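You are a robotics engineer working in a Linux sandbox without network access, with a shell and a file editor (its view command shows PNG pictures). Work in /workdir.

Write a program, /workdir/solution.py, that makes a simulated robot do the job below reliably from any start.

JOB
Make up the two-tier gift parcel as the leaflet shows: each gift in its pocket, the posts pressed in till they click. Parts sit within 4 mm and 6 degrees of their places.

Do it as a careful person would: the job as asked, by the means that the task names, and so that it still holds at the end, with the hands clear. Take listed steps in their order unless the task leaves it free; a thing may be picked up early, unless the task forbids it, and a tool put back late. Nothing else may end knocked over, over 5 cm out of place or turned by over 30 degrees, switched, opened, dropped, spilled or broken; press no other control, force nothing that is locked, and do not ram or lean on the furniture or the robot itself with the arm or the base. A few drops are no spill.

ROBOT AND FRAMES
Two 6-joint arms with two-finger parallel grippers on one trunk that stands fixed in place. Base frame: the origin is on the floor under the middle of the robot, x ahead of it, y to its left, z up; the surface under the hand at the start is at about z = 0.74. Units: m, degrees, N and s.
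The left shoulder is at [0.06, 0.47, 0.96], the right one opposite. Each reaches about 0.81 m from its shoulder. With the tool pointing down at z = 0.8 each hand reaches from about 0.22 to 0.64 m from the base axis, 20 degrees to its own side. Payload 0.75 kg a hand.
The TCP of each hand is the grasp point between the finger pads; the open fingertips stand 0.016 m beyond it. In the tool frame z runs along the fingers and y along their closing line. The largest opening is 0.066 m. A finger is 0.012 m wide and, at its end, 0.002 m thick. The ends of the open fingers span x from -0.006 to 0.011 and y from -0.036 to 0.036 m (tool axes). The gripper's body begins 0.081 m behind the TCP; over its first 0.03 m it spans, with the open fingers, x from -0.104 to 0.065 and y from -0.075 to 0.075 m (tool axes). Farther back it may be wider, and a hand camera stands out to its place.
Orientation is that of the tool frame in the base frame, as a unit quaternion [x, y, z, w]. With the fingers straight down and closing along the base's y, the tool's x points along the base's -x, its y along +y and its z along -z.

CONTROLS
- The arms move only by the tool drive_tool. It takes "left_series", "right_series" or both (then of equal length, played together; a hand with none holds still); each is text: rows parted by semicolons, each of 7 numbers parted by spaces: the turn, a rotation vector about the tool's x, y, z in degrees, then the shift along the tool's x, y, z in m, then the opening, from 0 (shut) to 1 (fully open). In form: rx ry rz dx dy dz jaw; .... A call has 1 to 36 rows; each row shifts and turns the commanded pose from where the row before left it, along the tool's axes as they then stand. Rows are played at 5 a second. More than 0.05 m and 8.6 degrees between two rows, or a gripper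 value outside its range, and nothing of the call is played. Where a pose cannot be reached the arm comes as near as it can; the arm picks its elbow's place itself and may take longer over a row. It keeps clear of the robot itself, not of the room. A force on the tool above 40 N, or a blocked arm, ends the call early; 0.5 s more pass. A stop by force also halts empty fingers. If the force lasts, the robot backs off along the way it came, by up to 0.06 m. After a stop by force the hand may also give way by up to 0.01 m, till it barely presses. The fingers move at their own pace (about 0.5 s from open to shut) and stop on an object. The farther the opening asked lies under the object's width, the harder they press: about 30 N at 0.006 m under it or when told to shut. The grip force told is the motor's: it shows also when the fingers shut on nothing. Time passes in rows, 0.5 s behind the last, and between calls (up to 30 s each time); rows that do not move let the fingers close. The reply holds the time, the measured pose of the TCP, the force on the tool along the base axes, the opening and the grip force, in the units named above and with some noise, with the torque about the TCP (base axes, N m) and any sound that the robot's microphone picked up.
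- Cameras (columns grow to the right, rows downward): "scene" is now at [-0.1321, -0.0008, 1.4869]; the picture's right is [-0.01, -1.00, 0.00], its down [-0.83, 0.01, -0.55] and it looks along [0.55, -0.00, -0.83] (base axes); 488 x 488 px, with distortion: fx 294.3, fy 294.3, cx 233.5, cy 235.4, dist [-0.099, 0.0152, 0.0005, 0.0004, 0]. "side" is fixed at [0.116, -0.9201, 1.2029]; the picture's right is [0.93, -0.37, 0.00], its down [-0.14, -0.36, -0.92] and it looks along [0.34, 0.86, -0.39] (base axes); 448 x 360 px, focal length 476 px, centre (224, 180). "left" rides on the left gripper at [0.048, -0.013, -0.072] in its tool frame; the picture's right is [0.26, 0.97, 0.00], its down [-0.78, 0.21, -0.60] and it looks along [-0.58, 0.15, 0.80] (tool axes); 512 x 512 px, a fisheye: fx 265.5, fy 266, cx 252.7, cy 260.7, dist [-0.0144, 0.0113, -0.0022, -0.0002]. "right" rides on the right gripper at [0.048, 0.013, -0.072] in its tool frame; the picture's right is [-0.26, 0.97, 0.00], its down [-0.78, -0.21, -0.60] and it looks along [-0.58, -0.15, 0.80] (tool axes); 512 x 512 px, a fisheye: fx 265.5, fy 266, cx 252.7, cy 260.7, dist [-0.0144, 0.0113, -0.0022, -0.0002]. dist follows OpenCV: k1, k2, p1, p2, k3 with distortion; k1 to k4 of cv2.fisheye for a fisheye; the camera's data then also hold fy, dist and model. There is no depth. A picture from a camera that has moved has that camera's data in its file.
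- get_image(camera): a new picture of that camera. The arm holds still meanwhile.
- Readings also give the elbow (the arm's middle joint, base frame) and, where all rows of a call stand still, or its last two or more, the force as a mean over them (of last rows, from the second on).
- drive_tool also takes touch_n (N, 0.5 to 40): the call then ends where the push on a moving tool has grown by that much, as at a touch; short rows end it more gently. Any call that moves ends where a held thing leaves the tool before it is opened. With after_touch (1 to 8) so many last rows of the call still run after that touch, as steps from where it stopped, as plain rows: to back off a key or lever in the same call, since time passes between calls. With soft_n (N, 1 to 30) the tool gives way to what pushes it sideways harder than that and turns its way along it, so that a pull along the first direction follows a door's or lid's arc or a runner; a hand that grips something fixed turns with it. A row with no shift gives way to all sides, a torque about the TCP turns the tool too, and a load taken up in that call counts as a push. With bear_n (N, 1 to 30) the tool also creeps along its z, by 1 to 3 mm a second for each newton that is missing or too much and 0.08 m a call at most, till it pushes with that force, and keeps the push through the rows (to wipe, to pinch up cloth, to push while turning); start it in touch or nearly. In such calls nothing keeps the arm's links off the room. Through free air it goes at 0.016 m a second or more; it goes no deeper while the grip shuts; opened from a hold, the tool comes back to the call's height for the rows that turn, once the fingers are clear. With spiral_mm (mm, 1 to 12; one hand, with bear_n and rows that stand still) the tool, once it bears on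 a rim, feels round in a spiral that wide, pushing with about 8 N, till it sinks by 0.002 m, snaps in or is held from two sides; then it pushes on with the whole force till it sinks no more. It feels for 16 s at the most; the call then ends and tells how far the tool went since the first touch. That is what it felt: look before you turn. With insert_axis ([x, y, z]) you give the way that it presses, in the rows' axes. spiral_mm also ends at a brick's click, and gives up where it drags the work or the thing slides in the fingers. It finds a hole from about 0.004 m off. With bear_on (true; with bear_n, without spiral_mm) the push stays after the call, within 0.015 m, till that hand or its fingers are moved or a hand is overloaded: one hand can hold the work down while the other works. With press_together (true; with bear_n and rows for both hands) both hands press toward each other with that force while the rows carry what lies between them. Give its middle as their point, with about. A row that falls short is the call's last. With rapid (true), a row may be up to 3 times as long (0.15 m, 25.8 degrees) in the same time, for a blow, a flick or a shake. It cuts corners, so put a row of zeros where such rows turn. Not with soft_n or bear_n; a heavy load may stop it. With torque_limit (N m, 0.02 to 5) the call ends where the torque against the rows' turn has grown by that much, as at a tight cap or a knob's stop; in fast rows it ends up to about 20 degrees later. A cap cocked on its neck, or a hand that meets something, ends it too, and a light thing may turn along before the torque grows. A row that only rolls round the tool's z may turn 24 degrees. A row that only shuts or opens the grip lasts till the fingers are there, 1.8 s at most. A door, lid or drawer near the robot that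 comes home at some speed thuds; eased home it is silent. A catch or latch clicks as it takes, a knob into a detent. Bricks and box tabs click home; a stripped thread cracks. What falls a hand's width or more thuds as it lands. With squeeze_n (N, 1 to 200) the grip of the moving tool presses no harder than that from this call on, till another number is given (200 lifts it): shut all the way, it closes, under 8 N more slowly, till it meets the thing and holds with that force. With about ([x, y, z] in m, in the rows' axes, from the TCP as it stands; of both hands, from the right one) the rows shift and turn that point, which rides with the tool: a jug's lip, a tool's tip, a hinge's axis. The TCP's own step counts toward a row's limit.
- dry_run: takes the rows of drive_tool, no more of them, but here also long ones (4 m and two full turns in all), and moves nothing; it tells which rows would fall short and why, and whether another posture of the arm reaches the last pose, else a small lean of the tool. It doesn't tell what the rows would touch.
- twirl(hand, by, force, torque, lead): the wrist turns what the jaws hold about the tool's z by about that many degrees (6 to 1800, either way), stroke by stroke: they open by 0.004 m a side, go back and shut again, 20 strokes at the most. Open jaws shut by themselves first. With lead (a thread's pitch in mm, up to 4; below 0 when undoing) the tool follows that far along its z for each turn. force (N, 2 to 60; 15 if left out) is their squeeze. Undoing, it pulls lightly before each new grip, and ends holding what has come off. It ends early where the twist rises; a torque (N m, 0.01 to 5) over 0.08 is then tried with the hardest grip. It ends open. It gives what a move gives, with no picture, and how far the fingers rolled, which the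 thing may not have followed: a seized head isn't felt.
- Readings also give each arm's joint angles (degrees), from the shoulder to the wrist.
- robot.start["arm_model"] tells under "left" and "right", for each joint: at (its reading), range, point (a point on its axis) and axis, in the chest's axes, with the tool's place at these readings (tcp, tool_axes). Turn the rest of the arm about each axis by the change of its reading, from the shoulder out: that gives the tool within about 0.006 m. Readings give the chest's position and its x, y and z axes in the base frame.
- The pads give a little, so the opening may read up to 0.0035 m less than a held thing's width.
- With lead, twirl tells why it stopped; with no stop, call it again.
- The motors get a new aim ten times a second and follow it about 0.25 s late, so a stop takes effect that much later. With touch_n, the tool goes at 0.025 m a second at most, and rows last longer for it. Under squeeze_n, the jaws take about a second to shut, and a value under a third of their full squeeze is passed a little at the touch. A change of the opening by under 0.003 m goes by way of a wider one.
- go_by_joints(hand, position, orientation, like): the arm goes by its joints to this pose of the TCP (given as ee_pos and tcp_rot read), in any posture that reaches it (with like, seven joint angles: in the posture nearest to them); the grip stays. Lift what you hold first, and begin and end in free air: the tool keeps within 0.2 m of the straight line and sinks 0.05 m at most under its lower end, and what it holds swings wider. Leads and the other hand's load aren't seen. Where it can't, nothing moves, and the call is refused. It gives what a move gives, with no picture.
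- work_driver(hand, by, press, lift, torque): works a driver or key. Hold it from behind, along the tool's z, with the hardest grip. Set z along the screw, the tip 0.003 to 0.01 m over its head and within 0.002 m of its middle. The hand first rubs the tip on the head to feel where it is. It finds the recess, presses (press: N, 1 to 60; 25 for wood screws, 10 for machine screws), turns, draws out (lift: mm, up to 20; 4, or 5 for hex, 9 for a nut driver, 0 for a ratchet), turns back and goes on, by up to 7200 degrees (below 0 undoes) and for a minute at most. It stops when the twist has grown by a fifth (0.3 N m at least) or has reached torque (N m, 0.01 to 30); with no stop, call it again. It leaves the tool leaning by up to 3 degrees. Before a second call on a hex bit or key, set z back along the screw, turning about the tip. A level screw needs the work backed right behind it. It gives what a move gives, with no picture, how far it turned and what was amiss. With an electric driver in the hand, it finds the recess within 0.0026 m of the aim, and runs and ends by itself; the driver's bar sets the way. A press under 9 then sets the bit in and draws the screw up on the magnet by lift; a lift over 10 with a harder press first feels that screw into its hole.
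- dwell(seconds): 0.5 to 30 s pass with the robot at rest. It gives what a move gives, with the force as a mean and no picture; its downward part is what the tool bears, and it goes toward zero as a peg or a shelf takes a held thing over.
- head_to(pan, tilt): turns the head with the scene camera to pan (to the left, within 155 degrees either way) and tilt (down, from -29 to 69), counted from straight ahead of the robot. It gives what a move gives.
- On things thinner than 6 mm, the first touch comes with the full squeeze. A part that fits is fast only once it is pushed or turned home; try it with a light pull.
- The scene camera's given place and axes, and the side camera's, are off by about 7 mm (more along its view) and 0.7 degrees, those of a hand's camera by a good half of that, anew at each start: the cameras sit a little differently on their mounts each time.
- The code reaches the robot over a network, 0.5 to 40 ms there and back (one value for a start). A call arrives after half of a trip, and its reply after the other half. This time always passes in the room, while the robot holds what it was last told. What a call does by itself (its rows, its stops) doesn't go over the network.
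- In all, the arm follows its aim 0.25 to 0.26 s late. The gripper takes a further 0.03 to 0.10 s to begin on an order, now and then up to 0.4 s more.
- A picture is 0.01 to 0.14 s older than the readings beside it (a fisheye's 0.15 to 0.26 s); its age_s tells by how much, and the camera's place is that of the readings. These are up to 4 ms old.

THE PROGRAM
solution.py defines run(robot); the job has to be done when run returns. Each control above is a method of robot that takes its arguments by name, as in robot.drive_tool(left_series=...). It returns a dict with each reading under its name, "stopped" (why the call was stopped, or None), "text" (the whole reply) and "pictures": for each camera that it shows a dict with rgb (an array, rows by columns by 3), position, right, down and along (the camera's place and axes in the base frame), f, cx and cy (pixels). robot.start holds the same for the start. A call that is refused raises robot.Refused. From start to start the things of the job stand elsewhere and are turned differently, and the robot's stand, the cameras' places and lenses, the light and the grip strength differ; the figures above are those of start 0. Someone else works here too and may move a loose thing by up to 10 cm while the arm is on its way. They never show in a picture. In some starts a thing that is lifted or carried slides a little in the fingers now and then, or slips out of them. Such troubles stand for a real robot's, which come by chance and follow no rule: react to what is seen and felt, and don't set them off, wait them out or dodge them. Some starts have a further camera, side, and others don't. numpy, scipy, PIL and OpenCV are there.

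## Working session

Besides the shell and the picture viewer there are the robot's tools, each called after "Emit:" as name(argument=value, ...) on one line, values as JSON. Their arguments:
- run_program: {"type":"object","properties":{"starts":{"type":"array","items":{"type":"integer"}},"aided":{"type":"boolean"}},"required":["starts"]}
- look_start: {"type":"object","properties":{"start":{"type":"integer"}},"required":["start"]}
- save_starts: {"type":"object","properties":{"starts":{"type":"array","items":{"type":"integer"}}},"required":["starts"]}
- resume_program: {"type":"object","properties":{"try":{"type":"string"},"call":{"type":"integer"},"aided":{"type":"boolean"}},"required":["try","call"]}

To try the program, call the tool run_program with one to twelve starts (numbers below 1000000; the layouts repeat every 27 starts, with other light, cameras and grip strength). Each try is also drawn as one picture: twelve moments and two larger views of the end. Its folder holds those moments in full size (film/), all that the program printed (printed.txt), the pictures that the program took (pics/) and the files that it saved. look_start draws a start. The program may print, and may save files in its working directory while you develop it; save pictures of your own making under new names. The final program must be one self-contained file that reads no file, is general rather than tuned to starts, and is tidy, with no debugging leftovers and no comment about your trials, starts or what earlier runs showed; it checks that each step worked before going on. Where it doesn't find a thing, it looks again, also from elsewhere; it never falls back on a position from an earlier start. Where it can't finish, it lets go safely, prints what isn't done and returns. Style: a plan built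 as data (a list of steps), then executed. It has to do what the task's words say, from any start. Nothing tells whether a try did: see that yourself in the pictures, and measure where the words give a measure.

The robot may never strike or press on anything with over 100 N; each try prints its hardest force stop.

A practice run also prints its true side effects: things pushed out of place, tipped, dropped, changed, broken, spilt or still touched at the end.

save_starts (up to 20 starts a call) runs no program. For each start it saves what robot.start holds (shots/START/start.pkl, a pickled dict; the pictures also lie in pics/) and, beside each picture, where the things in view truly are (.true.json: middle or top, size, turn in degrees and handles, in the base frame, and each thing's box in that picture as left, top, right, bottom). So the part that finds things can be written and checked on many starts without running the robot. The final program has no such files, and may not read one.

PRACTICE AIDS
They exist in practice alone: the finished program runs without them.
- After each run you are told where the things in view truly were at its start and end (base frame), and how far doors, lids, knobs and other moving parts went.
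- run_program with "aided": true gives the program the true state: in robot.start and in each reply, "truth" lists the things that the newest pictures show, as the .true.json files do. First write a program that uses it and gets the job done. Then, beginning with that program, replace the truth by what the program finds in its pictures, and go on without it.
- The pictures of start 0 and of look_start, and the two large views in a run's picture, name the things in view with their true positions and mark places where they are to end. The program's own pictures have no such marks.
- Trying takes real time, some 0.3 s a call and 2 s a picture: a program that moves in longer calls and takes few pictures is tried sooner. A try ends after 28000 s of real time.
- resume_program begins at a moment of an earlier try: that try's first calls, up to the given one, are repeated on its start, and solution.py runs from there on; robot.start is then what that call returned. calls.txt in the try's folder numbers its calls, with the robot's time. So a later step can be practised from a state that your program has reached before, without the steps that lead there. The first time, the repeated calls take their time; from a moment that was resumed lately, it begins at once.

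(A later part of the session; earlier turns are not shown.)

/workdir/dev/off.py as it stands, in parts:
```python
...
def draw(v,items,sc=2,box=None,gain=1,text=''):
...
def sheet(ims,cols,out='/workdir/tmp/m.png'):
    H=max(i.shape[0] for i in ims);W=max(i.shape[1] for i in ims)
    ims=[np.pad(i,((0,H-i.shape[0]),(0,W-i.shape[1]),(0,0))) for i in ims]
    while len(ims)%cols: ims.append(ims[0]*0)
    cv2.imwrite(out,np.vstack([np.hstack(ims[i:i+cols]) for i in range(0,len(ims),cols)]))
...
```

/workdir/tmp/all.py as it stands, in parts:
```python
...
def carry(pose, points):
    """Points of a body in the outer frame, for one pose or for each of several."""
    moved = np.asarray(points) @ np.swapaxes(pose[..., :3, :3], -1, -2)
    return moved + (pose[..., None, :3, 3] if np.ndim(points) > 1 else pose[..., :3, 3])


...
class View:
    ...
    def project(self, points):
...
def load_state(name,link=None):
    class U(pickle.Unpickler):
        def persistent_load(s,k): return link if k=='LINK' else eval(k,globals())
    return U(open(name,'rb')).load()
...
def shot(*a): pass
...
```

```bash
cd /workdir/dev; cat mk.sh dbg.py h.py off.py p1.py ed.py; cat /workdir/tmp/truth.py
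```

```text
# usage: mk.sh STOP RESUME
cd /workdir/dev; (echo "import os; os.environ['OMP_NUM_THREADS']=os.environ['OPENBLAS_NUM_THREADS']='1'"; cat src/*.py h.py dbg.py; echo "STOP=${1:-9}; RESUME={$2}"; [ -n "$3" ] && cat $3) > ../solution.py; python3 -m py_compile ../solution.py

SHOTS=[0]; CALLS=[0]; PACKER=[None]
def shot(view,text,*items):
    SHOTS[0]+=1; os.makedirs('shots',exist_ok=True); W=PACKER[0].world
    save_state((view,text,items,W.screens()),'shots/%03d.pkl'%SHOTS[0]); print('     shot',SHOTS[0])
def keep(name,obj): save_state(obj,'%s_%d.pkl'%(name,CALLS[0]))
def checkpoint(p,tag):
    os.makedirs('cp',exist_ok=True); save_state(p,'cp/%d.pkl'%CALLS[0]); open('cp/index','a').write('%d %r %r\n'%(CALLS[0],p.link.reply['t'],tuple(p.link.reply['left_ee_pos'])))
    print('== CP',CALLS[0],tag,'t',p.link.reply['t'],'cpu %.0f'%time.process_time(),time.strftime('%T'))
class Counting:
    def __init__(s,r): s.r=r; s.start=r.start; s.Refused=r.Refused
    def __getattr__(s,n):
        def f(**k):
            CALLS[0]+=1; o=getattr(s.r,n)(**k)
            for l in o['text'].splitlines():
                if l.startswith('heard'): print('     ',l)
            if n=='get_image': open('cp_t','a').write('%d %r\n'%(CALLS[0],o.get('t')))
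            return o
        return f
def run(robot):
    import glob,traceback
    quiet(); robot=Counting(robot); plan=PLAN
    if robot.start['t']>0:
        st=os.getcwd().split('_start')[-1]; tr,n=RESUME[int(st)]; CALLS[0]=n
        p=load_state('/workdir/runs/%s_start%s/cp/%d.pkl'%(tr,st,n),Link(robot)); plan=PLAN[1 if not any(q.seat for q in p.world.parts) else 2:]
    else: p=Packer(robot)
    PACKER[0]=p
    try: execute(p,plan[:STOP-len(PLAN) or None])
    except Exception: traceback.print_exc(file=sys.stdout)
    checkpoint(p,'end')
if 'execute' not in globals():
  def execute(p,plan):
    for words,skill,*args in plan:
        checkpoint(p,words); skill(p,*args)

import pickle,sys,time,os
def _names():
    N={id(v):k for k,v in globals().items() if isinstance(v,(type,Solid)) and getattr(v,'__module__',None)==__name__ or k in('UPRIGHT','ON_FACE','ON_SIDE')}
    N.update({id(s):'SEATS[%d]'%i for i,s in enumerate(globals().get('SEATS',[]))}); return N
def save_state(obj,name):
    N=_names()
    class P(pickle.Pickler):
        def persistent_id(s,o): return 'LINK' if isinstance(o,Link) else N.get(id(o))
    P(open(name,'wb')).dump(obj)
def load_state(name,link=None):
    class U(pickle.Unpickler):
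        def persistent_load(s,k): return link if k=='LINK' else eval(k,globals())
    return U(open(name,'rb')).load()
def quiet():
    sys.stdout=open('out.txt','w',buffering=1); np.set_printoptions(precision=1,suppress=True,linewidth=200)
def six(T): return untwist(T)*[1000,1000,1000,57.3,57.3,57.3]
def off(A,B): return np.r_[(A[:3,3]-B[:3,3])*1e3,six(A@inverse(B))[3:]].round(1)
def trace(*a): print(*a)
def shot(*a): pass
View.__getstate__=lambda s:{k:({} if k=='maps' else v) for k,v in s.__dict__.items() if k!='open'}
def keep(*a): pass
def checkpoint(*a): pass
def trace_move(m,tag):
    T=[m.part.pose@m.grasp.pose,m.way[-1]@m.grasp.pose]
    trace(' %s %s %s cost %.1f w%.0f'%(tag.upper(),m.part.kind.name,m.arm.side,m.cost,m.grasp.width*1e3),*['(%.0f %.0f l%.0f y%.0f) tilt %.0f'%(*(P[:2,3]*1e3),lean(P),heading(P[:3,0]),180-lean(t)) for P,t in zip((m.part.pose,m.way[-1]),T)],[b.kind.name for b in m.blockers] or '')
import sys,pickle,time,glob,os
os.environ['OMP_NUM_THREADS']=os.environ['OPENBLAS_NUM_THREADS']='1'
_src=''.join(open(f).read() for f in sorted(glob.glob('/workdir/dev/src/*.py')))+open('/workdir/dev/h.py').read()
open('/workdir/tmp/all.py','w').write(_src); exec(compile(_src,'/workdir/tmp/all.py','exec'))
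np.set_printoptions(precision=2,suppress=True,linewidth=220)
def mkview(d):
    v=View.__new__(View); v.__dict__.update(d); v.maps={}; return v
def load(run):
    L=pickle.load(open(f'/workdir/runs/{run}/log.pkl','rb'))
    c=lambda x:[c(y) for y in x] if isinstance(x,list) else mkview(x) if isinstance(x,dict) and 'isview' in x else x
    L={k:c(v) for k,v in L.items()}
    for s in SHOULDERS:
        b=colour_balance(L[s])
        for v in L[s]+L['s'+s]: v.balance=b
    return L
def draw(v,items,sc=2,box=None,gain=1,text=''):
    im=cv2.resize(np.clip(v.rgb[...,::-1]*float(gain),0,255).astype(np.uint8),None,fx=sc,fy=sc,interpolation=cv2.INTER_CUBIC)
    for it in items:
        sh,T=it[:2]; col=it[2] if len(it)>2 else (255,0,255)
        P=sh if isinstance(sh,np.ndarray) else sh.outline(carry(inverse(T),v.eye))[0]
        for u in v.project(carry(T,P)):
            cv2.circle(im,tuple(int(x) for x in np.round(((u+.5)*sc-.5)*16)),14 if sc>1.2 else 8,col,-1,cv2.LINE_AA,4)
    if box is not None: im=im[int(box[1]*sc):int(box[3]*sc),int(box[0]*sc):int(box[2]*sc)].copy()
    cv2.putText(im,text,(3,14),0,.5,(0,0,0),3); cv2.putText(im,text,(3,14),0,.5,(255,255,255),1)
    return im
def sheet(ims,cols,out='/workdir/tmp/m.png'):
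    H=max(i.shape[0] for i in ims);W=max(i.shape[1] for i in ims)
    ims=[np.pad(i,((0,H-i.shape[0]),(0,W-i.shape[1]),(0,0))) for i in ims]
    while len(ims)%cols: ims.append(ims[0]*0)
    cv2.imwrite(out,np.vstack([np.hstack(ims[i:i+cols]) for i in range(0,len(ims),cols)]))
def tpose(t): return shift(*t['centre'])@turn('z',t['yaw'])
from off import *
import off as O
sys.path.insert(0,'/workdir/tmp'); import truth
class R:
    Refused=KeyError
    def __init__(s,n): s.start=pickle.load(open(f'/workdir/shots/{n}/start.pkl','rb'))
LOG=[]
class P(Packer):
    def set_down(s,m): m.part.pose=m.way[-1]
    def insert(s,m,seat): m.part.pose=m.way[-1]; m.part.attach(s.world.tray(seat.tray),seat)
    def pick(s,m): m.part.pose=m.way[-1]; raise StopIteration
def tm(m,tag):
    T=[m.part.pose@m.grasp.pose,m.way[-1]@m.grasp.pose]
    if tag=='site': LOG.append('site(%.0f %.0f %.0f c%.1f b%d %s t%.0f)'%(*m.way[-1][:2,3]*1e3,heading(m.way[-1][:3,0]),m.cost,len(m.blockers),m.arm.side[0],180-lean(T[0])))
    elif m.cost>4.6 or tag=='aside' or 'v' in sys.argv: LOG.append('%s%s:%s%.1f[%.0f,%.0f]%s'%('-'*(tag=='aside'),m.part.kind.name[:3],m.arm.side[0].upper(),m.cost,*(180-lean(t) for t in T),'b'*len(m.blockers)))
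O.trace_move=tm
def mk(n):
    p=P(R(n)); W=p.world; T=truth.load(n); a=[t for t in T if 'arch' in t['name']][0]
    B=shift(*a['centre'][:2],.748)@turn('z',a['yaw']+90)@shift(-.12); bx,by=round(B[0,3]+.12,2)-.12,round(B[1,3]*20)/20
    W.fixtures={GIFT_BOARD:shift(bx,by+.604,.748),PARTS_BOARD:B,HOLDERS:B,LEAFLET:shift(bx+.227,by+.29,.74)}; W.edge=shift(bx-.2,0,.74)
    sw=[BLUE,PINK,ORANGE,PINK,BLUE]
    for t in T:
        n_=t['name']; k=sw.pop() if 'sweet' in n_ else next((k for w,k in(('large',LARGE_TRAY),('small rattan',SMALL_TRAY),('tea',TEA),('coffee',COFFEE),('date',DATES),('jam',JAM),('honey',HONEY),('sign',SIGN),('arch',ARCH)) if w in n_),None)
        if not k: continue
        X=tpose(t)
        if t['tilt']>30: X=X@turn('x',t['tilt'])
        if isinstance(k,Tray) or k is ARCH: X[2,3]=k.foot+(.74 if k is LARGE_TRAY else .748)
        W.parts.append(Part(k,X))
    W.parts+=[Part(POST,B@POST.resting(UPRIGHT,q)) for q in HOLDER_PLACES[POST]]
    return p
def sim(p,n):
    LOG.clear(); t0=time.time()
    for w,skill,*args in PLAN[1:]:
        try: skill(p,*args)
        except StopIteration: pass
        except Trouble as e: LOG.append('!!!'+str(e))
    print(n,'%.0fs'%(time.time()-t0),*LOG,flush=True)
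if __name__=='__main__':
  for n in [int(a) for a in sys.argv[1:] if a!='v']: sim(mk(n),n)
def ed(f,*pairs):
    p='/workdir/dev/src/'+f if '/' not in f else f
    import glob; p=glob.glob(p+'*')[0]; s=open(p).read()
    for a,b in zip(pairs[::2],pairs[1::2]):
        if '…' in a:
            x,y=a.split('…'); assert s.count(x)==1,(s.count(x),x); i=s.index(x); j=s.index(y,i+len(x))+len(y) if y else len(s); s=s[:i]+b+s[j:]
        else:
            assert s.count(a)==1,(s.count(a),a); s=s.replace(a,b)
    open(p,'w').write(s)
import json,glob
def load(s):
    T={}
    for c in ['scene','left','right','side']:
        for t in json.load(open(f'/workdir/shots/{s}/pics/000_{c}.true.json'))['things']:
            T[(t['name'],tuple(t['centre']))]=t
    return list(T.values())
if __name__=='__main__':
  names=set()
  for s in range(27):
    T=load(s)
    o=[]
    for t in T:
        names.add((t['name'],tuple(t['size'])))
        n=t['name']
        if 'tray' in n or 'arch' in n: o.append(f"{n.split()[0][0].upper()}({t['centre'][0]:.2f},{t['centre'][1]:.2f},{t['centre'][2]:.3f} y{t['yaw']:.0f} t{t['tilt']})")
    g=[t for t in T if 'carton' in t['name'] or 'jar' in t['name']]
    o2=[f"{t['name'].replace('small ','').split()[0]}:{t['tilt']}" for t in g if t['tilt']>1]
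    print(s,' '.join(o),len(g),'x %.2f-%.2f y %.2f-%.2f'%(min(t['centre'][0] for t in g),max(t['centre'][0] for t in g),min(t['centre'][1] for t in g),max(t['centre'][1] for t in g)),' '.join(o2))
  for n in sorted(names): print(n)
```

```bash
cd /workdir/dev; (python3 p1.py 0 1 2 3 4 5 6 7 8 9 11 12 13 > ../tmp/p1a.txt 2>&1 &) ; python3 p1.py 14 15 16 17 18 19 20 21 22 23 24 25 26 > ../tmp/p1b.txt 2>&1; sleep 20; cat ../tmp/p1a.txt ../tmp/p1b.txt
```

```text
0 11s site(420 14 180 c4.8 b0 r t0) !!!no way is found to bring the date carton to its place ora:L7.0[42,48] blu:L11.1[12,12] blu:L5.6[30,60]
1 6s site(430 -28 180 c14.6 b1 r t0) -tea:L3.2[0,0] site(430 -28 180 c12.6 b0 r t0) tea:L5.7[42,42] cof:L4.6[36,36] dat:L6.0[54,54] hon:L6.3[30,30] ora:L6.6[42,42] pin:L5.0[36,36]
2 11s site(430 -23 180 c12.0 b1 r t0) -tea:L3.2[0,0] site(430 -23 180 c10.0 b0 r t0) tea:L5.4[42,42] hon:L6.9[42,48] blu:L5.6[54,54] pin:L8.9[12,12] pin:R5.6[42,42] ora:L5.7[42,42] blu:L9.0[44,6] sig:R5.0[6,6]
3 5s site(385 38 90 c8.2 b1 l t0) -pin:L3.2[0,0] site(385 38 90 c6.2 b0 l t0) jam:L5.3[18,18] blu:L5.2[42,42] sig:R5.0[12,12]
4 9s site(335 -43 -90 c6.2 b1 r t0) -pin:L3.2[6,6] site(335 -43 -90 c4.2 b0 r t0) cof:L7.4[18,18] pin:L5.9[48,42] sig:R4.9[0,0]
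5 6s site(440 28 180 c11.9 b1 l t30) -hon:L3.2[0,0] site(440 28 180 c9.9 b0 l t30) pin:L5.4[42,42] sig:R5.7[24,24]
6 9s site(400 -43 0 c10.2 b1 r t0) -dat:L3.2[6,6] site(400 -43 0 c8.2 b0 r t0) !!!no way is found to bring the honey jar to its place sig:R4.9[0,0]
7 4s site(430 7 180 c6.1 b0 r t6) tea:L4.6[36,36] blu:L4.8[42,42] pin:L4.9[36,36] sig:R5.2[12,12]
8 6s site(420 -25 180 c12.3 b1 r t6) -pin:R3.2[0,0] site(420 -25 180 c10.3 b0 r t6) tea:L5.9[42,42] jam:L6.4[42,42] blu:L5.0[48,48] ora:L5.4[42,42] !!!no way is found to bring the blue sweet carton to its place sig:R4.9[0,0]
9 26s site(430 -25 180 c18.2 b3 r t0) -cof:L3.4[0,0] site(430 -25 180 c16.2 b2 r t0) !!!the honey jar is in the way dat:L10.6[0,0] dat:R7.4[54,54] cof:L7.9[0,0] cof:R4.7[36,36] tea:L5.3[42,42] hon:L6.8[0,0] jam:L4.7[42,42] !!!no way is found to bring the honey jar to its place blu:L6.7[6,6] ora:L7.0[0,0] pin:L7.2[6,6] blu:L9.5[12,12] blu:L5.5[42,48]
11 19s site(385 7 90 c8.4 b1 l t6) -hon:L3.2[0,0] site(385 7 90 c6.4 b0 l t6) dat:L20.2[24,24]b -ora:L3.3[12,12] dat:L14.0[24,24] dat:L9.0[36,54] jam:L10.9[42,42] jam:R6.5[42,42] hon:L5.0[12,12] sig:R5.0[6,6]
12 5s site(480 27 180 c20.0 b2 l t12) -jam:L3.2[0,0] site(480 27 180 c18.0 b1 l t12) -pin:R3.2[0,0] site(480 27 180 c16.0 b0 l t12) tea:L5.2[48,48] pos:R5.1[48,48] blu:L6.5[54,54] !!!no way is found to bring the sign to its place arc:R6.2[48,48]
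13 6s site(430 21 180 c5.7 b0 r t6) cof:L11.3[24,66] blu:L5.0[36,36] blu:L5.6[30,60] sig:R5.4[18,18]
14 6s site(420 6 180 c9.1 b1 l t30) -hon:L3.2[0,0] site(420 6 180 c7.1 b0 l t30)
15 10s site(430 -24 180 c16.1 b2 r t0) -dat:L3.2[6,6] site(430 -24 180 c14.1 b1 r t0) -blu:L3.2[0,0] site(430 -24 180 c12.1 b0 r t0) tea:L5.8[42,42] blu:L5.6[48,48] pin:L8.0[0,0] pin:R4.8[36,36] ora:L5.7[42,42] pin:L5.5[42,42]
16 3s site(380 17 180 c2.6 b0 r t0) hon:R5.8[36,36] blu:L5.7[30,60] sig:R5.0[6,6]
17 7s site(385 2 90 c7.5 b1 l t6) -pin:L3.2[0,0] site(385 2 90 c5.5 b0 l t6) jam:L10.8[42,42] jam:R6.2[42,42] hon:L5.0[12,12] hon:L5.5[48,48] sig:R4.9[0,0]
18 6s site(335 -18 -90 c3.2 b0 r t0) !!!no way is found to bring the pink sweet carton to its place sig:R4.9[0,0]
19 13s site(385 -13 -90 c12.8 b3 l t24) -cof:L3.2[0,0] site(385 -13 -90 c10.8 b2 l t24) -pin:L3.2[0,0] site(385 -13 -90 c8.8 b1 l t24) -pin:R3.2[0,0] site(385 -13 -90 c6.8 b0 l t24) hon:L6.4[42,42] sig:R4.9[0,0]
20 8s site(380 -23 180 c7.9 b1 r t6) -jam:L3.2[0,0] site(380 -23 180 c5.9 b0 r t6) tea:L5.0[48,48] !!!no way is found to bring the coffee carton to its place sig:R4.9[0,0]
21 10s site(385 -13 -90 c12.7 b3 l t18) -jam:L3.2[0,0] site(385 -13 -90 c10.7 b2 l t18) -blu:R3.2[0,0] site(385 -13 -90 c8.7 b1 l t18) -pin:L3.2[0,0] site(385 -13 -90 c6.7 b0 l t18) sig:R4.9[0,0]
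22 14s site(380 37 180 c8.9 b2 l t6) -cof:L3.2[0,0] site(380 37 180 c6.9 b1 l t6) -jam:L3.2[0,0] site(380 37 180 c4.9 b0 l t6) tea:L11.6[42,48]b -hon:L3.2[0,0] tea:L6.0[36,54] sig:R5.1[12,12]
23 14s site(385 -18 90 c8.6 b1 l t12) -cof:L4.5[0,0] site(385 -18 90 c6.6 b0 l t12) cof:L9.9[24,66] jam:L9.5[42,42] jam:R4.9[42,42] hon:L5.8[36,36] jam:L6.7[42,42] !!!no way is found to bring the pink sweet carton to its place sig:R4.9[0,0]
24 13s site(430 -23 180 c15.7 b2 r t0) -cof:L5.5[48,48] site(430 -23 180 c13.7 b1 r t0) -blu:L3.2[0,0] site(430 -23 180 c11.7 b0 r t0) tea:L7.9[36,36] blu:L5.6[48,48] pin:L7.7[0,0] ora:L5.6[42,42] sig:R5.0[6,6]
25 10s site(380 -33 0 c7.4 b1 r t0) -blu:L3.2[0,0] site(380 -33 0 c5.4 b0 r t0) hon:L7.0[0,0] jam:L7.0[0,0] hon:L5.0[12,12] !!!no way is found to bring the pink sweet carton to its place sig:R4.9[0,0]
26 16s site(380 -48 0 c10.3 b1 r t6) -cof:L3.2[6,6] site(380 -48 0 c8.3 b0 r t6) tea:L9.1[36,54] hon:L7.5[0,0] jam:L7.5[0,0] hon:L7.9[0,0] hon:R4.7[24,24] ora:L6.0[48,42] pin:L4.9[36,36]
```

```bash
cd /workdir/dev; sh mk.sh 9 ""; ls /workdir/runs | tail -5
```

```text
c40
c46
c50
c52
c53
```

Emit:
run_program(starts=[10])

```text
start 10: the program ran to its end; ended at 733 s after 462 calls; force stops 0; side effects: parcel post3 is still touched; picture: runs/029_start10/film.png
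truly, at the start (base frame, m): large rattan tray middle [0.436, 0.006, 0.756], turned -91.0 degrees; tea carton middle [0.722, 0.337, 0.778], turned -40.0 degrees; coffee carton middle [0.407, 0.509, 0.778], turned -114.0 degrees; date carton middle [0.559, 0.491, 0.778], turned -125.0 degrees; small jam jar middle [0.304, 0.432, 0.776], turned -113.0 degrees; small honey jar middle [0.576, 0.183, 0.776], turned -64.0 degrees; small jam jar middle [0.408, 0.304, 0.776], turned -85.0 degrees; small honey jar middle [0.398, 0.227, 0.776], turned -7.0 degrees; small rattan tray middle [0.337, -0.3, 0.764], turned -90.0 degrees; sweet carton middle [0.422, 0.386, 0.775], turned -88.0 degrees; sweet carton middle [0.589, -0.063, 0.767], turned -87.0 degrees; sweet carton middle [0.638, 0.256, 0.767], turned 137.0 degrees; sweet carton middle [0.475, 0.207, 0.775], turned 74.0 degrees; sweet carton middle [0.493, 0.322, 0.775], turned 125.0 degrees; greeting sign middle [0.457, -0.395, 0.771], turned -90.0 degrees; rattan arch middle [0.552, -0.3, 0.8], turned -90.0 degrees
truly, at the end (base frame, m): large rattan tray middle [0.33, -0.011, 0.756], turned -89.0 degrees; tea carton middle [0.363, 0.072, 0.787], turned -89.0 degrees; coffee carton middle [0.365, -0.011, 0.784], turned 90.0 degrees; date carton middle [0.365, -0.077, 0.784], turned 91.0 degrees; small jam jar middle [0.283, -0.042, 0.774], turned -153.0 degrees; small honey jar middle [0.281, 0.018, 0.774], turned -75.0 degrees; small jam jar middle [0.28, 0.078, 0.774], turned -70.0 degrees; small honey jar middle [0.283, -0.101, 0.774], turned -4.0 degrees; small rattan tray middle [0.337, -0.3, 0.764], turned -90.0 degrees; sweet carton middle [0.422, 0.386, 0.775], turned -88.0 degrees; sweet carton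 middle [0.589, -0.063, 0.767], turned -87.0 degrees; sweet carton middle [0.638, 0.256, 0.767], turned 137.0 degrees; sweet carton middle [0.475, 0.207, 0.775], turned 74.0 degrees; sweet carton middle [0.493, 0.322, 0.775], turned 125.0 degrees; greeting sign middle [0.457, -0.395, 0.771], turned -90.0 degrees; rattan arch middle [0.552, -0.3, 0.8], turned -90.0 degrees
```

```bash
cd /workdir/runs/029_start10; grep -v '   land h' out.txt | cut -c1-170 | head -230; tail -3 calls.txt | cut -c1-200
```

```text
== CP 0 find the parts t 0.0 cpu 2 18:22:53
  calibrated 18 rms 0.92 [ 0.3  0.3  0.1 -1.7 -1.2  1. ] [-0.8  0.1  0.2  2.4 -0.  -2.3]
  refit large tray 6 0.82 [-0.1 -0.1 -0.1  0.  -0.1  0. ]
     shot 1
  refit small tray 6 0.75 [ 0.2  0.  -0.3  0.   0.   0. ]
     shot 2
  find tea carton 0.83 [723.7 335.9 777.2] lean 0 +
  find date carton 0.78 [561.1 490.2 776.2] lean 1 +
  find sign 0.77 [ 457.4 -396.   769.7] lean 1 +
  find pink sweet carton 0.75 [476.  206.5 773.6] lean 1 +
  find orange sweet carton 0.72 [639.6 254.3 765.6] lean 1 +
  find pink sweet carton 0.69 [589.6 -64.7 765.6] lean 1 +
  find post 0.66 [ 457.6 -185.8  801.7] lean 1 +
  find post 0.65 [ 458.6 -276.1  799.4] lean 0 +
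  find post 0.65 [ 457.5 -321.   801. ] lean 0 +
  find post 0.64 [ 458.1 -231.1  800.7] lean 0 +
  find blue sweet carton 0.60 [494.4 321.6 773.8] lean 0 +
  find honey jar 0.59 [576.9 182.1 775.1] lean 0 +
  find coffee carton 0.59 [408.6 508.9 776.5] lean 1 +
  find arch 0.57 [ 552.8 -302.   843.8] lean 2 +
  find honey jar 0.53 [399.  225.9 775.1] lean 1 +
  find blue sweet carton 0.48 [423.2 385.7 774.1] lean 1 +
  find jam jar 0.40 [305.3 431.6 775.5] lean 0 
  find jam jar 0.25 [414.6 306.3 775.3] lean 21 
  find jam jar 0.06 [ 472.2 -385.   775.5] lean 149 
  find jam jar 0.42 [305.3 431.6 775.4] lean 1 +
  find jam jar 0.26 [413.5 307.2 775.3] lean 20 
  find jam jar 0.04 [ 468.2 -389.4  780.7] lean 161 
  find jam jar 0.04 [ 462.6 -400.7  776. ] lean 23 
  find jam jar 0.03 [ 447.4 -399.3  819.9] lean 174 
  find jam jar 0.41 [410.1 303.4 774.6] lean 2 +
  still wanted []
== CP 78 set the large tray within reach t 216.2 cpu 45 18:25:34
 SITE large tray left cost 3.1 w8 (437 5 l0 y-91) tilt 6 (331 -13 l0 y-90) tilt 6 
  refit large tray 1 0.86 [-0.5  0.2 -0.2  0.   0.  -0. ]
     shot 3
  at grasp [-0.5  0.  -1.7  0.  -0.1  0.2] F 1.6
  closed 7.3 of 7.7 [-0.5  0.1 -2.1  0.  -0.2  0.3]
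  lifted [ 0.4  1.  -4.2  0.3  0.1 -0. ] [-0.1 -4.7 -0.9 -0.4  0.3  0.2]
  carried [ 1.3 -1.1  1.6 -0.  -0.5  0.2] [-0.  -3.9  0.1 -0.2 -0.4  0.2]
  in hand 0.83 [ 0.4  0.1  0.1 -0.2 -1.6  0.1] w 7.3
     shot 4
  refit large tray 1 0.85 [-0.2  0.2 -0.   0.1 -0.   0.2]
     shot 5
== CP 100 put the cartons in the back row t 250.2 cpu 45 18:25:57
== CP 100 date carton t 250.2 cpu 45 18:25:57
 FILL date carton left cost 3.4 w34 (561 490 l1 y55) tilt 18 (365 -79 l0 y-90) tilt 18 
  refit date carton 1 0.81 [ 0.2  0.2 -0.9 -0.5  1.1 -0.2]
     shot 6
  at grasp [-0.1  0.7 -0.7 -0.1 -0.1 -0. ] F 1.4
  closed 32.6 of 34.0 [-0.1  0.7 -1.1 -0.1 -0.1 -0. ]
  in hand 0.72 [-0.4  0.9 -0.6 -0.1 -0.7  0.3] w 32.6
     shot 7
  refit large tray 1 0.77 [ 0.8  0.6  1.6  0.2 -0.5 -0.1]
     shot 8
  LANDED date carton short -1.9 [-0.4 -1.3 -1.9  0.2 -0.  -0.1]
  refit date carton 1 0.84 [ 0.1 -0.9 -1.2 -0.1 -0.1  0.5]
     shot 9
== CP 131 coffee carton t 289.1 cpu 46 18:26:23
 FILL coffee carton left cost 3.2 w34 (409 509 l1 y67) tilt 1 (366 -12 l0 y-90) tilt 0 
  refit coffee carton 1 0.41 [ 1.1 -0.2 -1.2 -0.6 -0.3  0.1]
     shot 10
  at grasp [ 1.5 -0.1 -0.1 -0.1 -0.4 -0.1] F 3.5
  closed 32.6 of 34.0 [ 1.4 -0.1 -0.3 -0.1 -0.2 -0.1]
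  in hand 0.11 [-0.7  1.  -0.4  0.3 -1.1  0.7] w 32.6
     shot 11
  refit large tray 1 0.79 [-0.1 -0.2 -0.1 -0.1 -0.   0.1]
     shot 12
  LANDED coffee carton short -1.2 [-0.7 -0.1 -1.2  0.6  0.5  0. ]
  refit coffee carton 1 0.37 [ 0.9 -0.8 -2.2  0.5 -0.1  0.1]
     shot 13
== CP 173 tea carton t 341.9 cpu 46 18:27:02
 FILL tea carton left cost 4.1 w34 (724 336 l0 y140) tilt 36 (365 54 l0 y90) tilt 36 
  refit tea carton 1 0.84 [ 0.9 -1.3 -1.5 -0.6 -0.1 -0.2]
     shot 14
  at grasp [-1.7 -0.7 -2.5  0.3  0.5 -0.4] F 2.3
  closed 32.3 of 34.0 [-1.6 -1.1 -2.6  0.2  0.4 -0.5]
  in hand 0.71 [-1.   0.5 -0.8  0.5  1.3  0.8] w 32.3
     shot 15
  refit large tray 1 0.84 [-0.3  0.6 -1.1 -0.   0.3  0.1]
     shot 16
  LANDED tea carton short 1.5 [-1.   0.1  1.5  0.9 -0.1  0.5]
  refit tea carton 1 0.80 [-0.1  0.2 -1.1 -0.2  0.1  1.6]
     shot 17
== CP 205 put the jars in the front row t 378.6 cpu 47 18:27:30
== CP 205 honey jar t 378.6 cpu 47 18:27:30
 FILL honey jar left cost 3.7 w44 (399 226 l1 y-15) tilt 12 (283 -102 l0 y-15) tilt 12 
  refit honey jar 1 0.33 [ 0.6 -0.6 -0.3 -3.3 -3.  -2. ]
     shot 18
  at grasp [ 0.1 -0.4  1.1 -0.1 -0.2  0.1] F 3.0
  closed 42.9 of 44.0 [ 0.  -0.   0.2 -0.  -0.2  0.1]
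  in hand 0.37 [ 0.6  1.   0.1  0.5  3.8 -0.1] w 42.9
     shot 19
  refit large tray 1 0.83 [-0.8  0.9  0.4 -0.1 -0.6  0.1]
     shot 20
  LANDED honey jar short 0.1 [ 0.4 -0.8  0.1 -0.2  0.1  0.3]
  refit honey jar 1 0.34 [ 0.1 -0.4 -0.5  0.5  0.5  0.1]
     shot 21
== CP 248 jam jar t 424.6 cpu 48 18:28:10
 FILL jam jar left cost 3.6 w44 (305 432 l1 y9) tilt 1 (282 -41 l0 y-29) tilt 0 
  refit jam jar 1 0.40 [ 1.6  0.8  0.8  1.6 -7.3  2.4]
     shot 22
  at grasp [ 1.5 -0.2  0.4  0.  -0.2  0.2] F 3.8
  closed 42.8 of 44.0 [ 1.5  0.1  0.1  0.  -0.2  0.2]
  in hand 0.40 [ 1.6  0.4  1.3  1.1  5.6 -0.1] w 42.8
     shot 23
  refit large tray 1 0.79 [ 0.1 -0.1  0.1 -0.1 -0.1  0. ]
     shot 24
  LANDED jam jar short 1.4 [ 0.7 -0.3  1.4 -0.2 -0.3  0.2]
  refit jam jar 1 0.41 [ 1.4 -1.6 -2.6 -0.4  0.2  0.1]
     shot 25
== CP 289 honey jar t 471.6 cpu 49 18:28:46
 FILL honey jar left cost 3.6 w44 (577 182 l0 y-10) tilt 6 (281 18 l0 y-29) tilt 6 
  refit honey jar 1 0.33 [ 1.7 -0.8  0.2 -0.1 -8.5 -8.5]
     shot 26
  at grasp [-0.4  0.5 -0.2  0.3 -0.  -0.5] F 1.6
  closed 42.8 of 44.0 [-0.7  1.1 -1.6  0.1  0.2 -0.4]
  in hand 0.52 [ 0.5  1.5  0.8  1.6  6.7 -0.2] w 42.8
     shot 27
  refit large tray 1 0.52 [ 1.5  0.6  0.2  0.4 -0.9  0.9]
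     shot 28
  LANDED honey jar short 0.7 [-0.1 -0.6  0.7  0.2  0.1 -0.7]
  refit honey jar 1 0.47 [-1.2 -0.7 -0.3  0.2 -0.2  0.1]
     shot 29
== CP 328 jam jar t 513.0 cpu 49 18:29:15
 FILL jam jar left cost 3.6 w44 (410 303 l2 y31) tilt 6 (281 78 l0 y46) tilt 6 
  refit jam jar 1 0.42 [ 1.3 -1.6  0.6 -8.  -5.2 -1.7]
     shot 30
  at grasp [ 0.2  0.1  0.7 -0.1  0.  -0.2] F 3.0
  closed 43.1 of 44.0 [ 0.7  0.2  0.6 -0.1 -0.2 -0.2]
  in hand 0.26 [-0.5  0.9  0.8  1.5 10.9 -0.3] w 43.1
     shot 31
  refit large tray 1 0.61 [-1.1 -0.8  0.1  0.1 -0.1 -0.7]
     shot 32
  LANDED jam jar short 0.2 [-0.3 -0.3  0.2 -0.  -0.1 -0.5]
  refit jam jar 1 0.45 [-0.3 -0.9 -1.5 -1.3  1.1 -0.2]
     shot 33
== CP 370 press the posts in till they click t 557.0 cpu 50 18:29:43
== CP 370 post t 557.0 cpu 50 18:29:43
 FILL post right cost 3.6 w13 (458 -321 l0 y-20) tilt 24 (392 101 l0 y1) tilt 24 
  refit post 1 0.63 [-3.1 -2.1  1.4 -1.1  1.4  1.7]
     shot 34
  at grasp [ 0.6 -0.7 -0.1  0.  -0.3 -0.1] F 2.0
  closed 12.5 of 13.0 [ 0.4 -0.6 -0.5 -0.  -0.2 -0.1]
  in hand 0.52 [ 0.1  1.2 -1.   0.2  0.2 -0.1] w 12.4
     shot 35
  refit large tray 1 0.29 [ 1.5 -0.4  1.   0.8 -0.7 -0.2]
     shot 36
  TRAY NOT SEEN
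  LANDED post short 15.5 [ 0.7  0.3 15.5  0.4 -0.2  0.3]
  SPIRAL short 13.2 [-0.6  7.  13.2  0.2 -0.6  0.3] None 6.3
  in hand 0.54 [ 1.5  0.  -0.2  0.7  1.2 -0.3] w 12.5
     shot 37
  refit large tray 1 0.31 [ 2.9  0.9  0.2  0.2 -0.3  0.2]
     shot 38
  LANDED post short 12.2 [-0.3 -0.4 12.2 -0.1 -0.   0.2]
  SPIRAL short 9.4 [ 0.2 -3.1  9.4  0.7  0.8  0.6] None 7.3
  in hand 0.61 [  3.2   0.5  -3.3  -0.7 -10.1   0.2] w 12.5
     shot 39
  refit large tray 1 0.29 [ 1.  -2.   2.   0.9 -0.   0.4]
     shot 40
  TRAY NOT SEEN
  LANDED post short 12.5 [-3.4 -3.6 12.3  4.6 -2.4 -0.7]
  SPIRAL short 9.6 [-2.9  3.8  9.6  5.4 -2.9 -0.6] None 9.7
  in hand 0.52 [-3.5 -0.1 -3.8  0.2  4.1 -0. ] w 12.4
     shot 41
  refit large tray 1 0.34 [-1.3  0.9 -0.1  0.4 -0.7 -0.6]
     shot 42
  LANDED post short 21.8 [ 0.7  1.3 21.8  1.7 -0.9 -0.4]
  SPIRAL short 11.0 [-0.2 -3.2 11.   0.4 -1.6 -1. ] stopped in row 5 (right hand): it sank and bears again, or is held from two sides; the commanded pose is now the measu
  in hand 0.59 [-0.5  0.1 -4.4  0.2 -5.9 -0.1] w 12.4
     shot 43
  refit large tray 1 0.27 [ 0.6 -1.1  0.7 -0.3  0.7 -0.6]
     shot 44
  TRAY NOT SEEN
  LANDED post short 16.7 [-2.  -3.6 16.4  5.7 -3.1 -0.6]
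  SPIRAL short 14.0 [-3.   1.9 14.   6.1 -3.5 -0.9] None 6.5
Traceback (most recent call last):
  File "solution.py", line 1803, in run
    try: execute(p,plan[:STOP-len(PLAN) or None])
         ~~~~~~~^^^^^^^^^^^^^^^^^^^^^^^^^^^^^^^^^
  File "solution.py", line 1809, in execute
    checkpoint(p,words); skill(p,*args)
                         ~~~~~^^^^^^^^^
  File "solution.py", line 1725, in fill_all
    self.fill(seat)
    ~~~~~~~~~^^^^^^
  File "solution.py", line 1715, in fill
    return self.insert(move, seat)
           ~~~~~~~~~~~^^^^^^^^^^^^
  File "solution.py", line 1646, in insert
    raise Trouble(f"the {part.kind.name} does not go in")
<run_path>.Trouble: the post does not go in
== CP 462 end t 732.7 cpu 52 18:32:16
460 729.8 s drive_tool
461 731.9 s drive_tool
462 732.7 s go_by_joints
```

View /workdir/runs/029_start10/film.png

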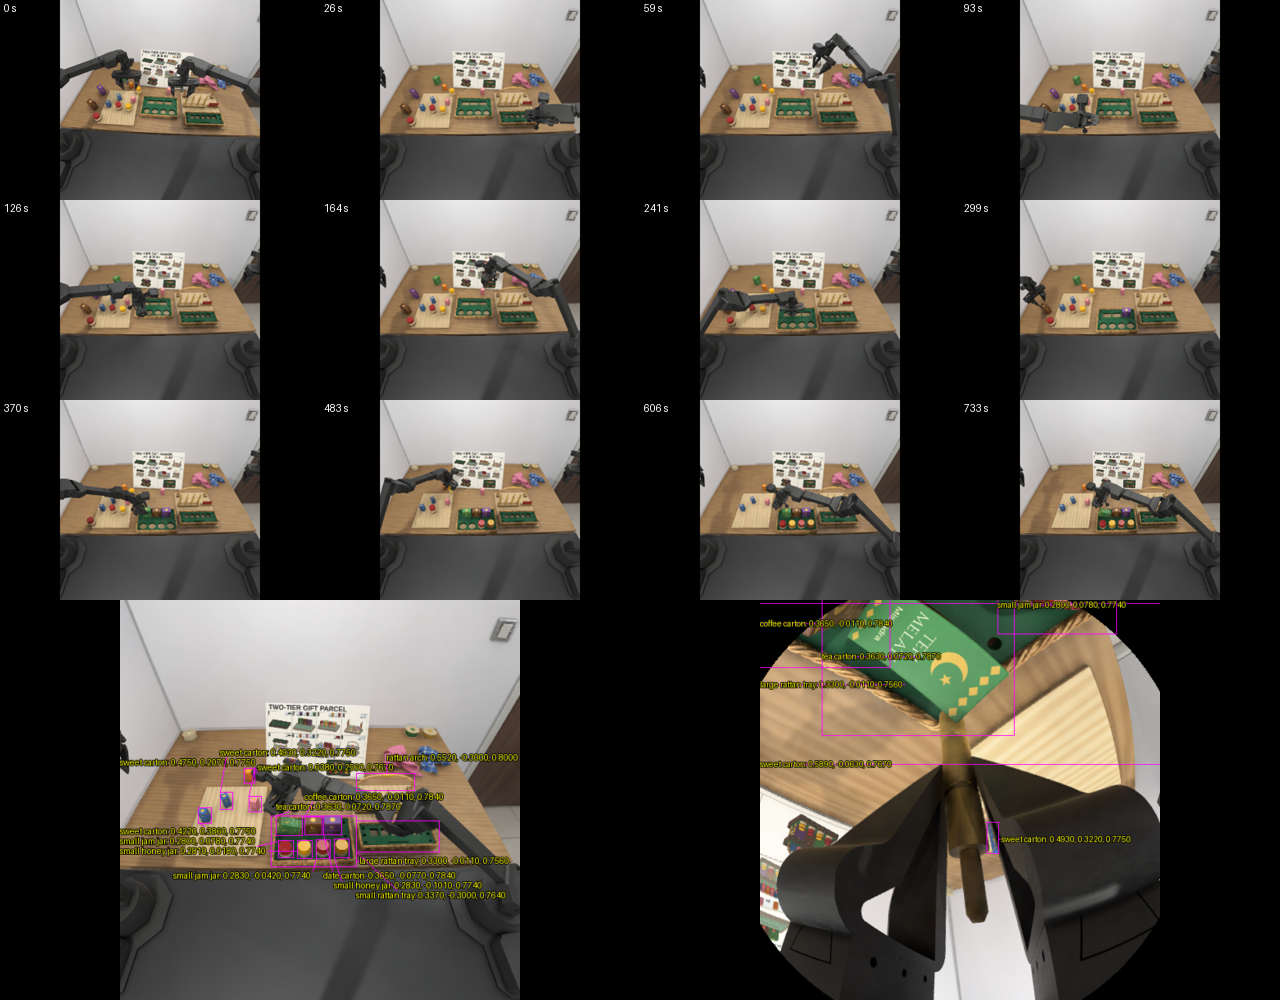

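```bash
cd /workdir/dev; cat > s.py <<'E'
# usage: s.py RUN shot.. [z=scale] [c=cols] [crop=px]
from off import *
run=glob.glob('/workdir/runs/%s*'%sys.argv[1])[0]; o=dict(a.split('=') for a in sys.argv[2:] if '=' in a); ims=[]
for n in [a for a in sys.argv[2:] if '=' not in a]:
    v,text,items,scr=load_state('%s/shots/%03d.pkl'%(run,int(n))); box=None
    if 'crop' in o:
        c=int(o['crop']); u=v.project(carry(items[0][1],[0,0,float(o.get('dz',0))*1e-3])); u=np.clip(u,c,512-c); box=(u[0]-c,u[1]-c,u[0]+c,u[1]+c)
    ims.append(draw(v,[(*it,c) for it,c in zip(items,[(255,0,255),(255,255,0),(0,0,255),(0,255,255)]) ][::-1] if o.get('raw')is None else [],float(o.get('z',1)),box,float(o.get('g',1)),n+' '+text))
sheet(ims,int(o.get('c',3)))
E
python3 s.py 029 17 21 25 29 33 36 z=0.8
```

```text
(no output)
```

View /workdir/tmp/m.png

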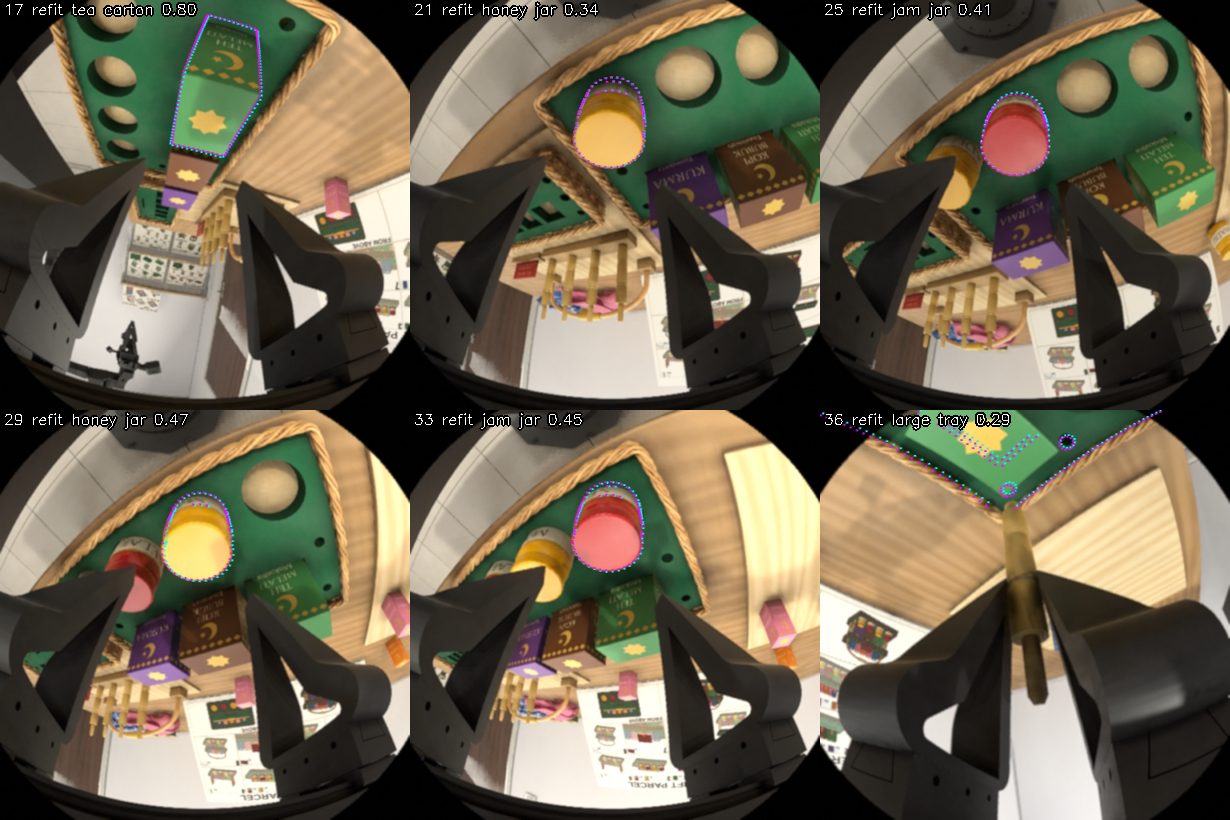

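```bash
cd /workdir/dev; python3 s.py 029 34 35 37 39 41 43 z=0.8; sed -n '/CP 370 post/,/shot 39/p' ../runs/029_start10/out.txt | grep land | cut -c1-140
```

```text
   land h9.2 [-2. -1.] [-0.3  0.1  0.2] F [-2.2, -2.9, 1.2] [-0.5 -0.2]
   land h4.7 [-0.3  1.1] [ 0.3 -0.1  0.4] F [1.0, 4.1, 1.5] [-0.7 -0.3]
   land h2.7 [-0.3 -0.9] [ 0.2 -0.   0.1] F [-4.5, -8.2, 1.0] [-0.3 -1. ]
   land h2.0 [ 0.  -0.2] [0.3 0.1 0.2] F [-6.2, -11.3, -0.1] [-0.6 -0.7]
   land h1.5 [ 0.1 -0.1] [0.3 0.1 0.2] F [-4.0, -6.6, 2.1] [-0.5 -0.6]
   land h1.6 [ 0.1 -0.1] [0.3 0.1 0.2] F [-3.4, -5.6, 2.0] [-0.2 -0.7]
   land h1.6 [0.5 0.4] [ 0.4 -0.   0.2] F [-4.5, -9.1, 1.3] [-0.1 -0.6]
   land h1.6 [0.6 0.2] [ 0.3 -0.1  0.2] F [-5.7, -10.2, 2.4] [-0.1 -0.6]
   land h1.6 [0.6 0.2] [ 0.3 -0.1  0.2] F [-5.3, -10.4, 0.9] [-0.1 -0.7]
   land h1.6 [0.6 0.2] [ 0.3 -0.1  0.2] F [-4.3, -9.7, 2.3] [-0.  -0.8]
   land h1.5 [0.6 0.2] [ 0.2 -0.1  0.3] F [0.6, 2.1, 5.1] [ 0.  -0.9]
   land h13.7 [-0.5  0.3] [-0.   0.   0.2] F [7.1, 11.0, -0.5] [-3.1  0.2]
   land h11.9 [0.1 0.1] [ 0.1 -0.1  0.2] F [5.8, 11.6, -1.1] [-2.8 -0.3]
   land h8.4 [-0.2 -0.5] [ 0.1 -0.1  0.2] F [7.0, 12.1, -1.9] [-2.7 -0.9]
   land h11.2 [-0.3 -0.7] [-0.1  0.   0.2] F [-2.8, -4.2, -2.2] [-2.5 -0.3]
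   land h11.7 [-0.1 -0.6] [-0.  -0.   0.2] F [3.0, 6.3, -1.2] [-2.2 -0.3]
   land h12.2 [0.3 0.2] [ 0.1 -0.1  0.2] F [2.1, 4.7, -0.3] [-2.1 -0.1]
   land h11.9 [0.3 0.1] [ 0.1 -0.1  0.4] F [-2.8, -5.1, -1.2] [-1.9 -0.3]
   land h12.2 [ 0. -0.] [0.  0.  0.3] F [0.7, 2.7, 0.3] [-1.9  0. ]
   land h11.5 [0.5 0.4] [ 0.3 -0.2  0.3] F [3.7, 6.7, 1.1] [-1.4 -0.7]
   land h11.4 [0.5 0.4] [ 0.3 -0.2  0.3] F [-0.1, 0.5, 0.4] [-1.2 -0.9]
   land h14.6 [-0.3 -1. ] [-0.3  0.1  0.3] F [-6.6, -9.4, -1.3] [-1.1 -0.2]
   land h14.8 [-0.2 -0.7] [-0.2  0.1  0.3] F [1.0, 1.7, 0.3] [-1.  0.]
   land h14.7 [-0.1 -0.6] [-0.2  0.1  0.3] F [-1.5, -1.7, 1.4] [-0.8  0.1]
   land h12.6 [0.6 0.2] [ 0.1 -0.2  0.3] F [2.1, 3.3, 2.1] [-0.6 -0.5]
   land h9.9 [0.6 0.5] [ 0.2 -0.2  0.3] F [1.3, 2.3, 1.6] [-0.6 -0.6]
   land h7.7 [ 0.5 -1. ] [-0.1 -0.1  0.2] F [-6.1, -10.3, 0.9] [-0.6 -0.6]
   land h6.5 [ 0.9 -0.9] [-0.1 -0.3  0.4] F [-4.4, -8.2, 0.2] [-0.5 -0.7]
   land h3.5 [0.1 0.2] [ 0.1 -0.   0.3] F [-5.6, -11.4, 0.3] [-0.8 -0.2]
   land h4.1 [-0.3  0.9] [0.2 0.1 0.2] F [-0.3, 1.2, 1.6] [-0.6 -0.2]
   land h1.2 [-0.   0.3] [0.2 0.  0.1] F [-3.2, -6.1, 0.2] [-0.5 -0.6]
   land h0.9 [0.1 0.2] [ 0.1 -0.1  0.2] F [1.6, 1.6, 1.8] [-0.4 -0.4]
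   land h-1.7 [-0.3 -0.6] [ 0.  -0.1  0.2] F [-1.9, -3.7, 2.5] [-0.2 -0.9]
   land h-1.8 [-0.3 -0.5] [ 0.  -0.1  0.2] F [-4.7, -9.6, 3.5] [-0.1 -0.9]
   land h-1.8 [-0.3 -0.5] [-0.1 -0.   0.2] F [-1.3, -2.9, 5.2] [-0.1 -0.4]
```

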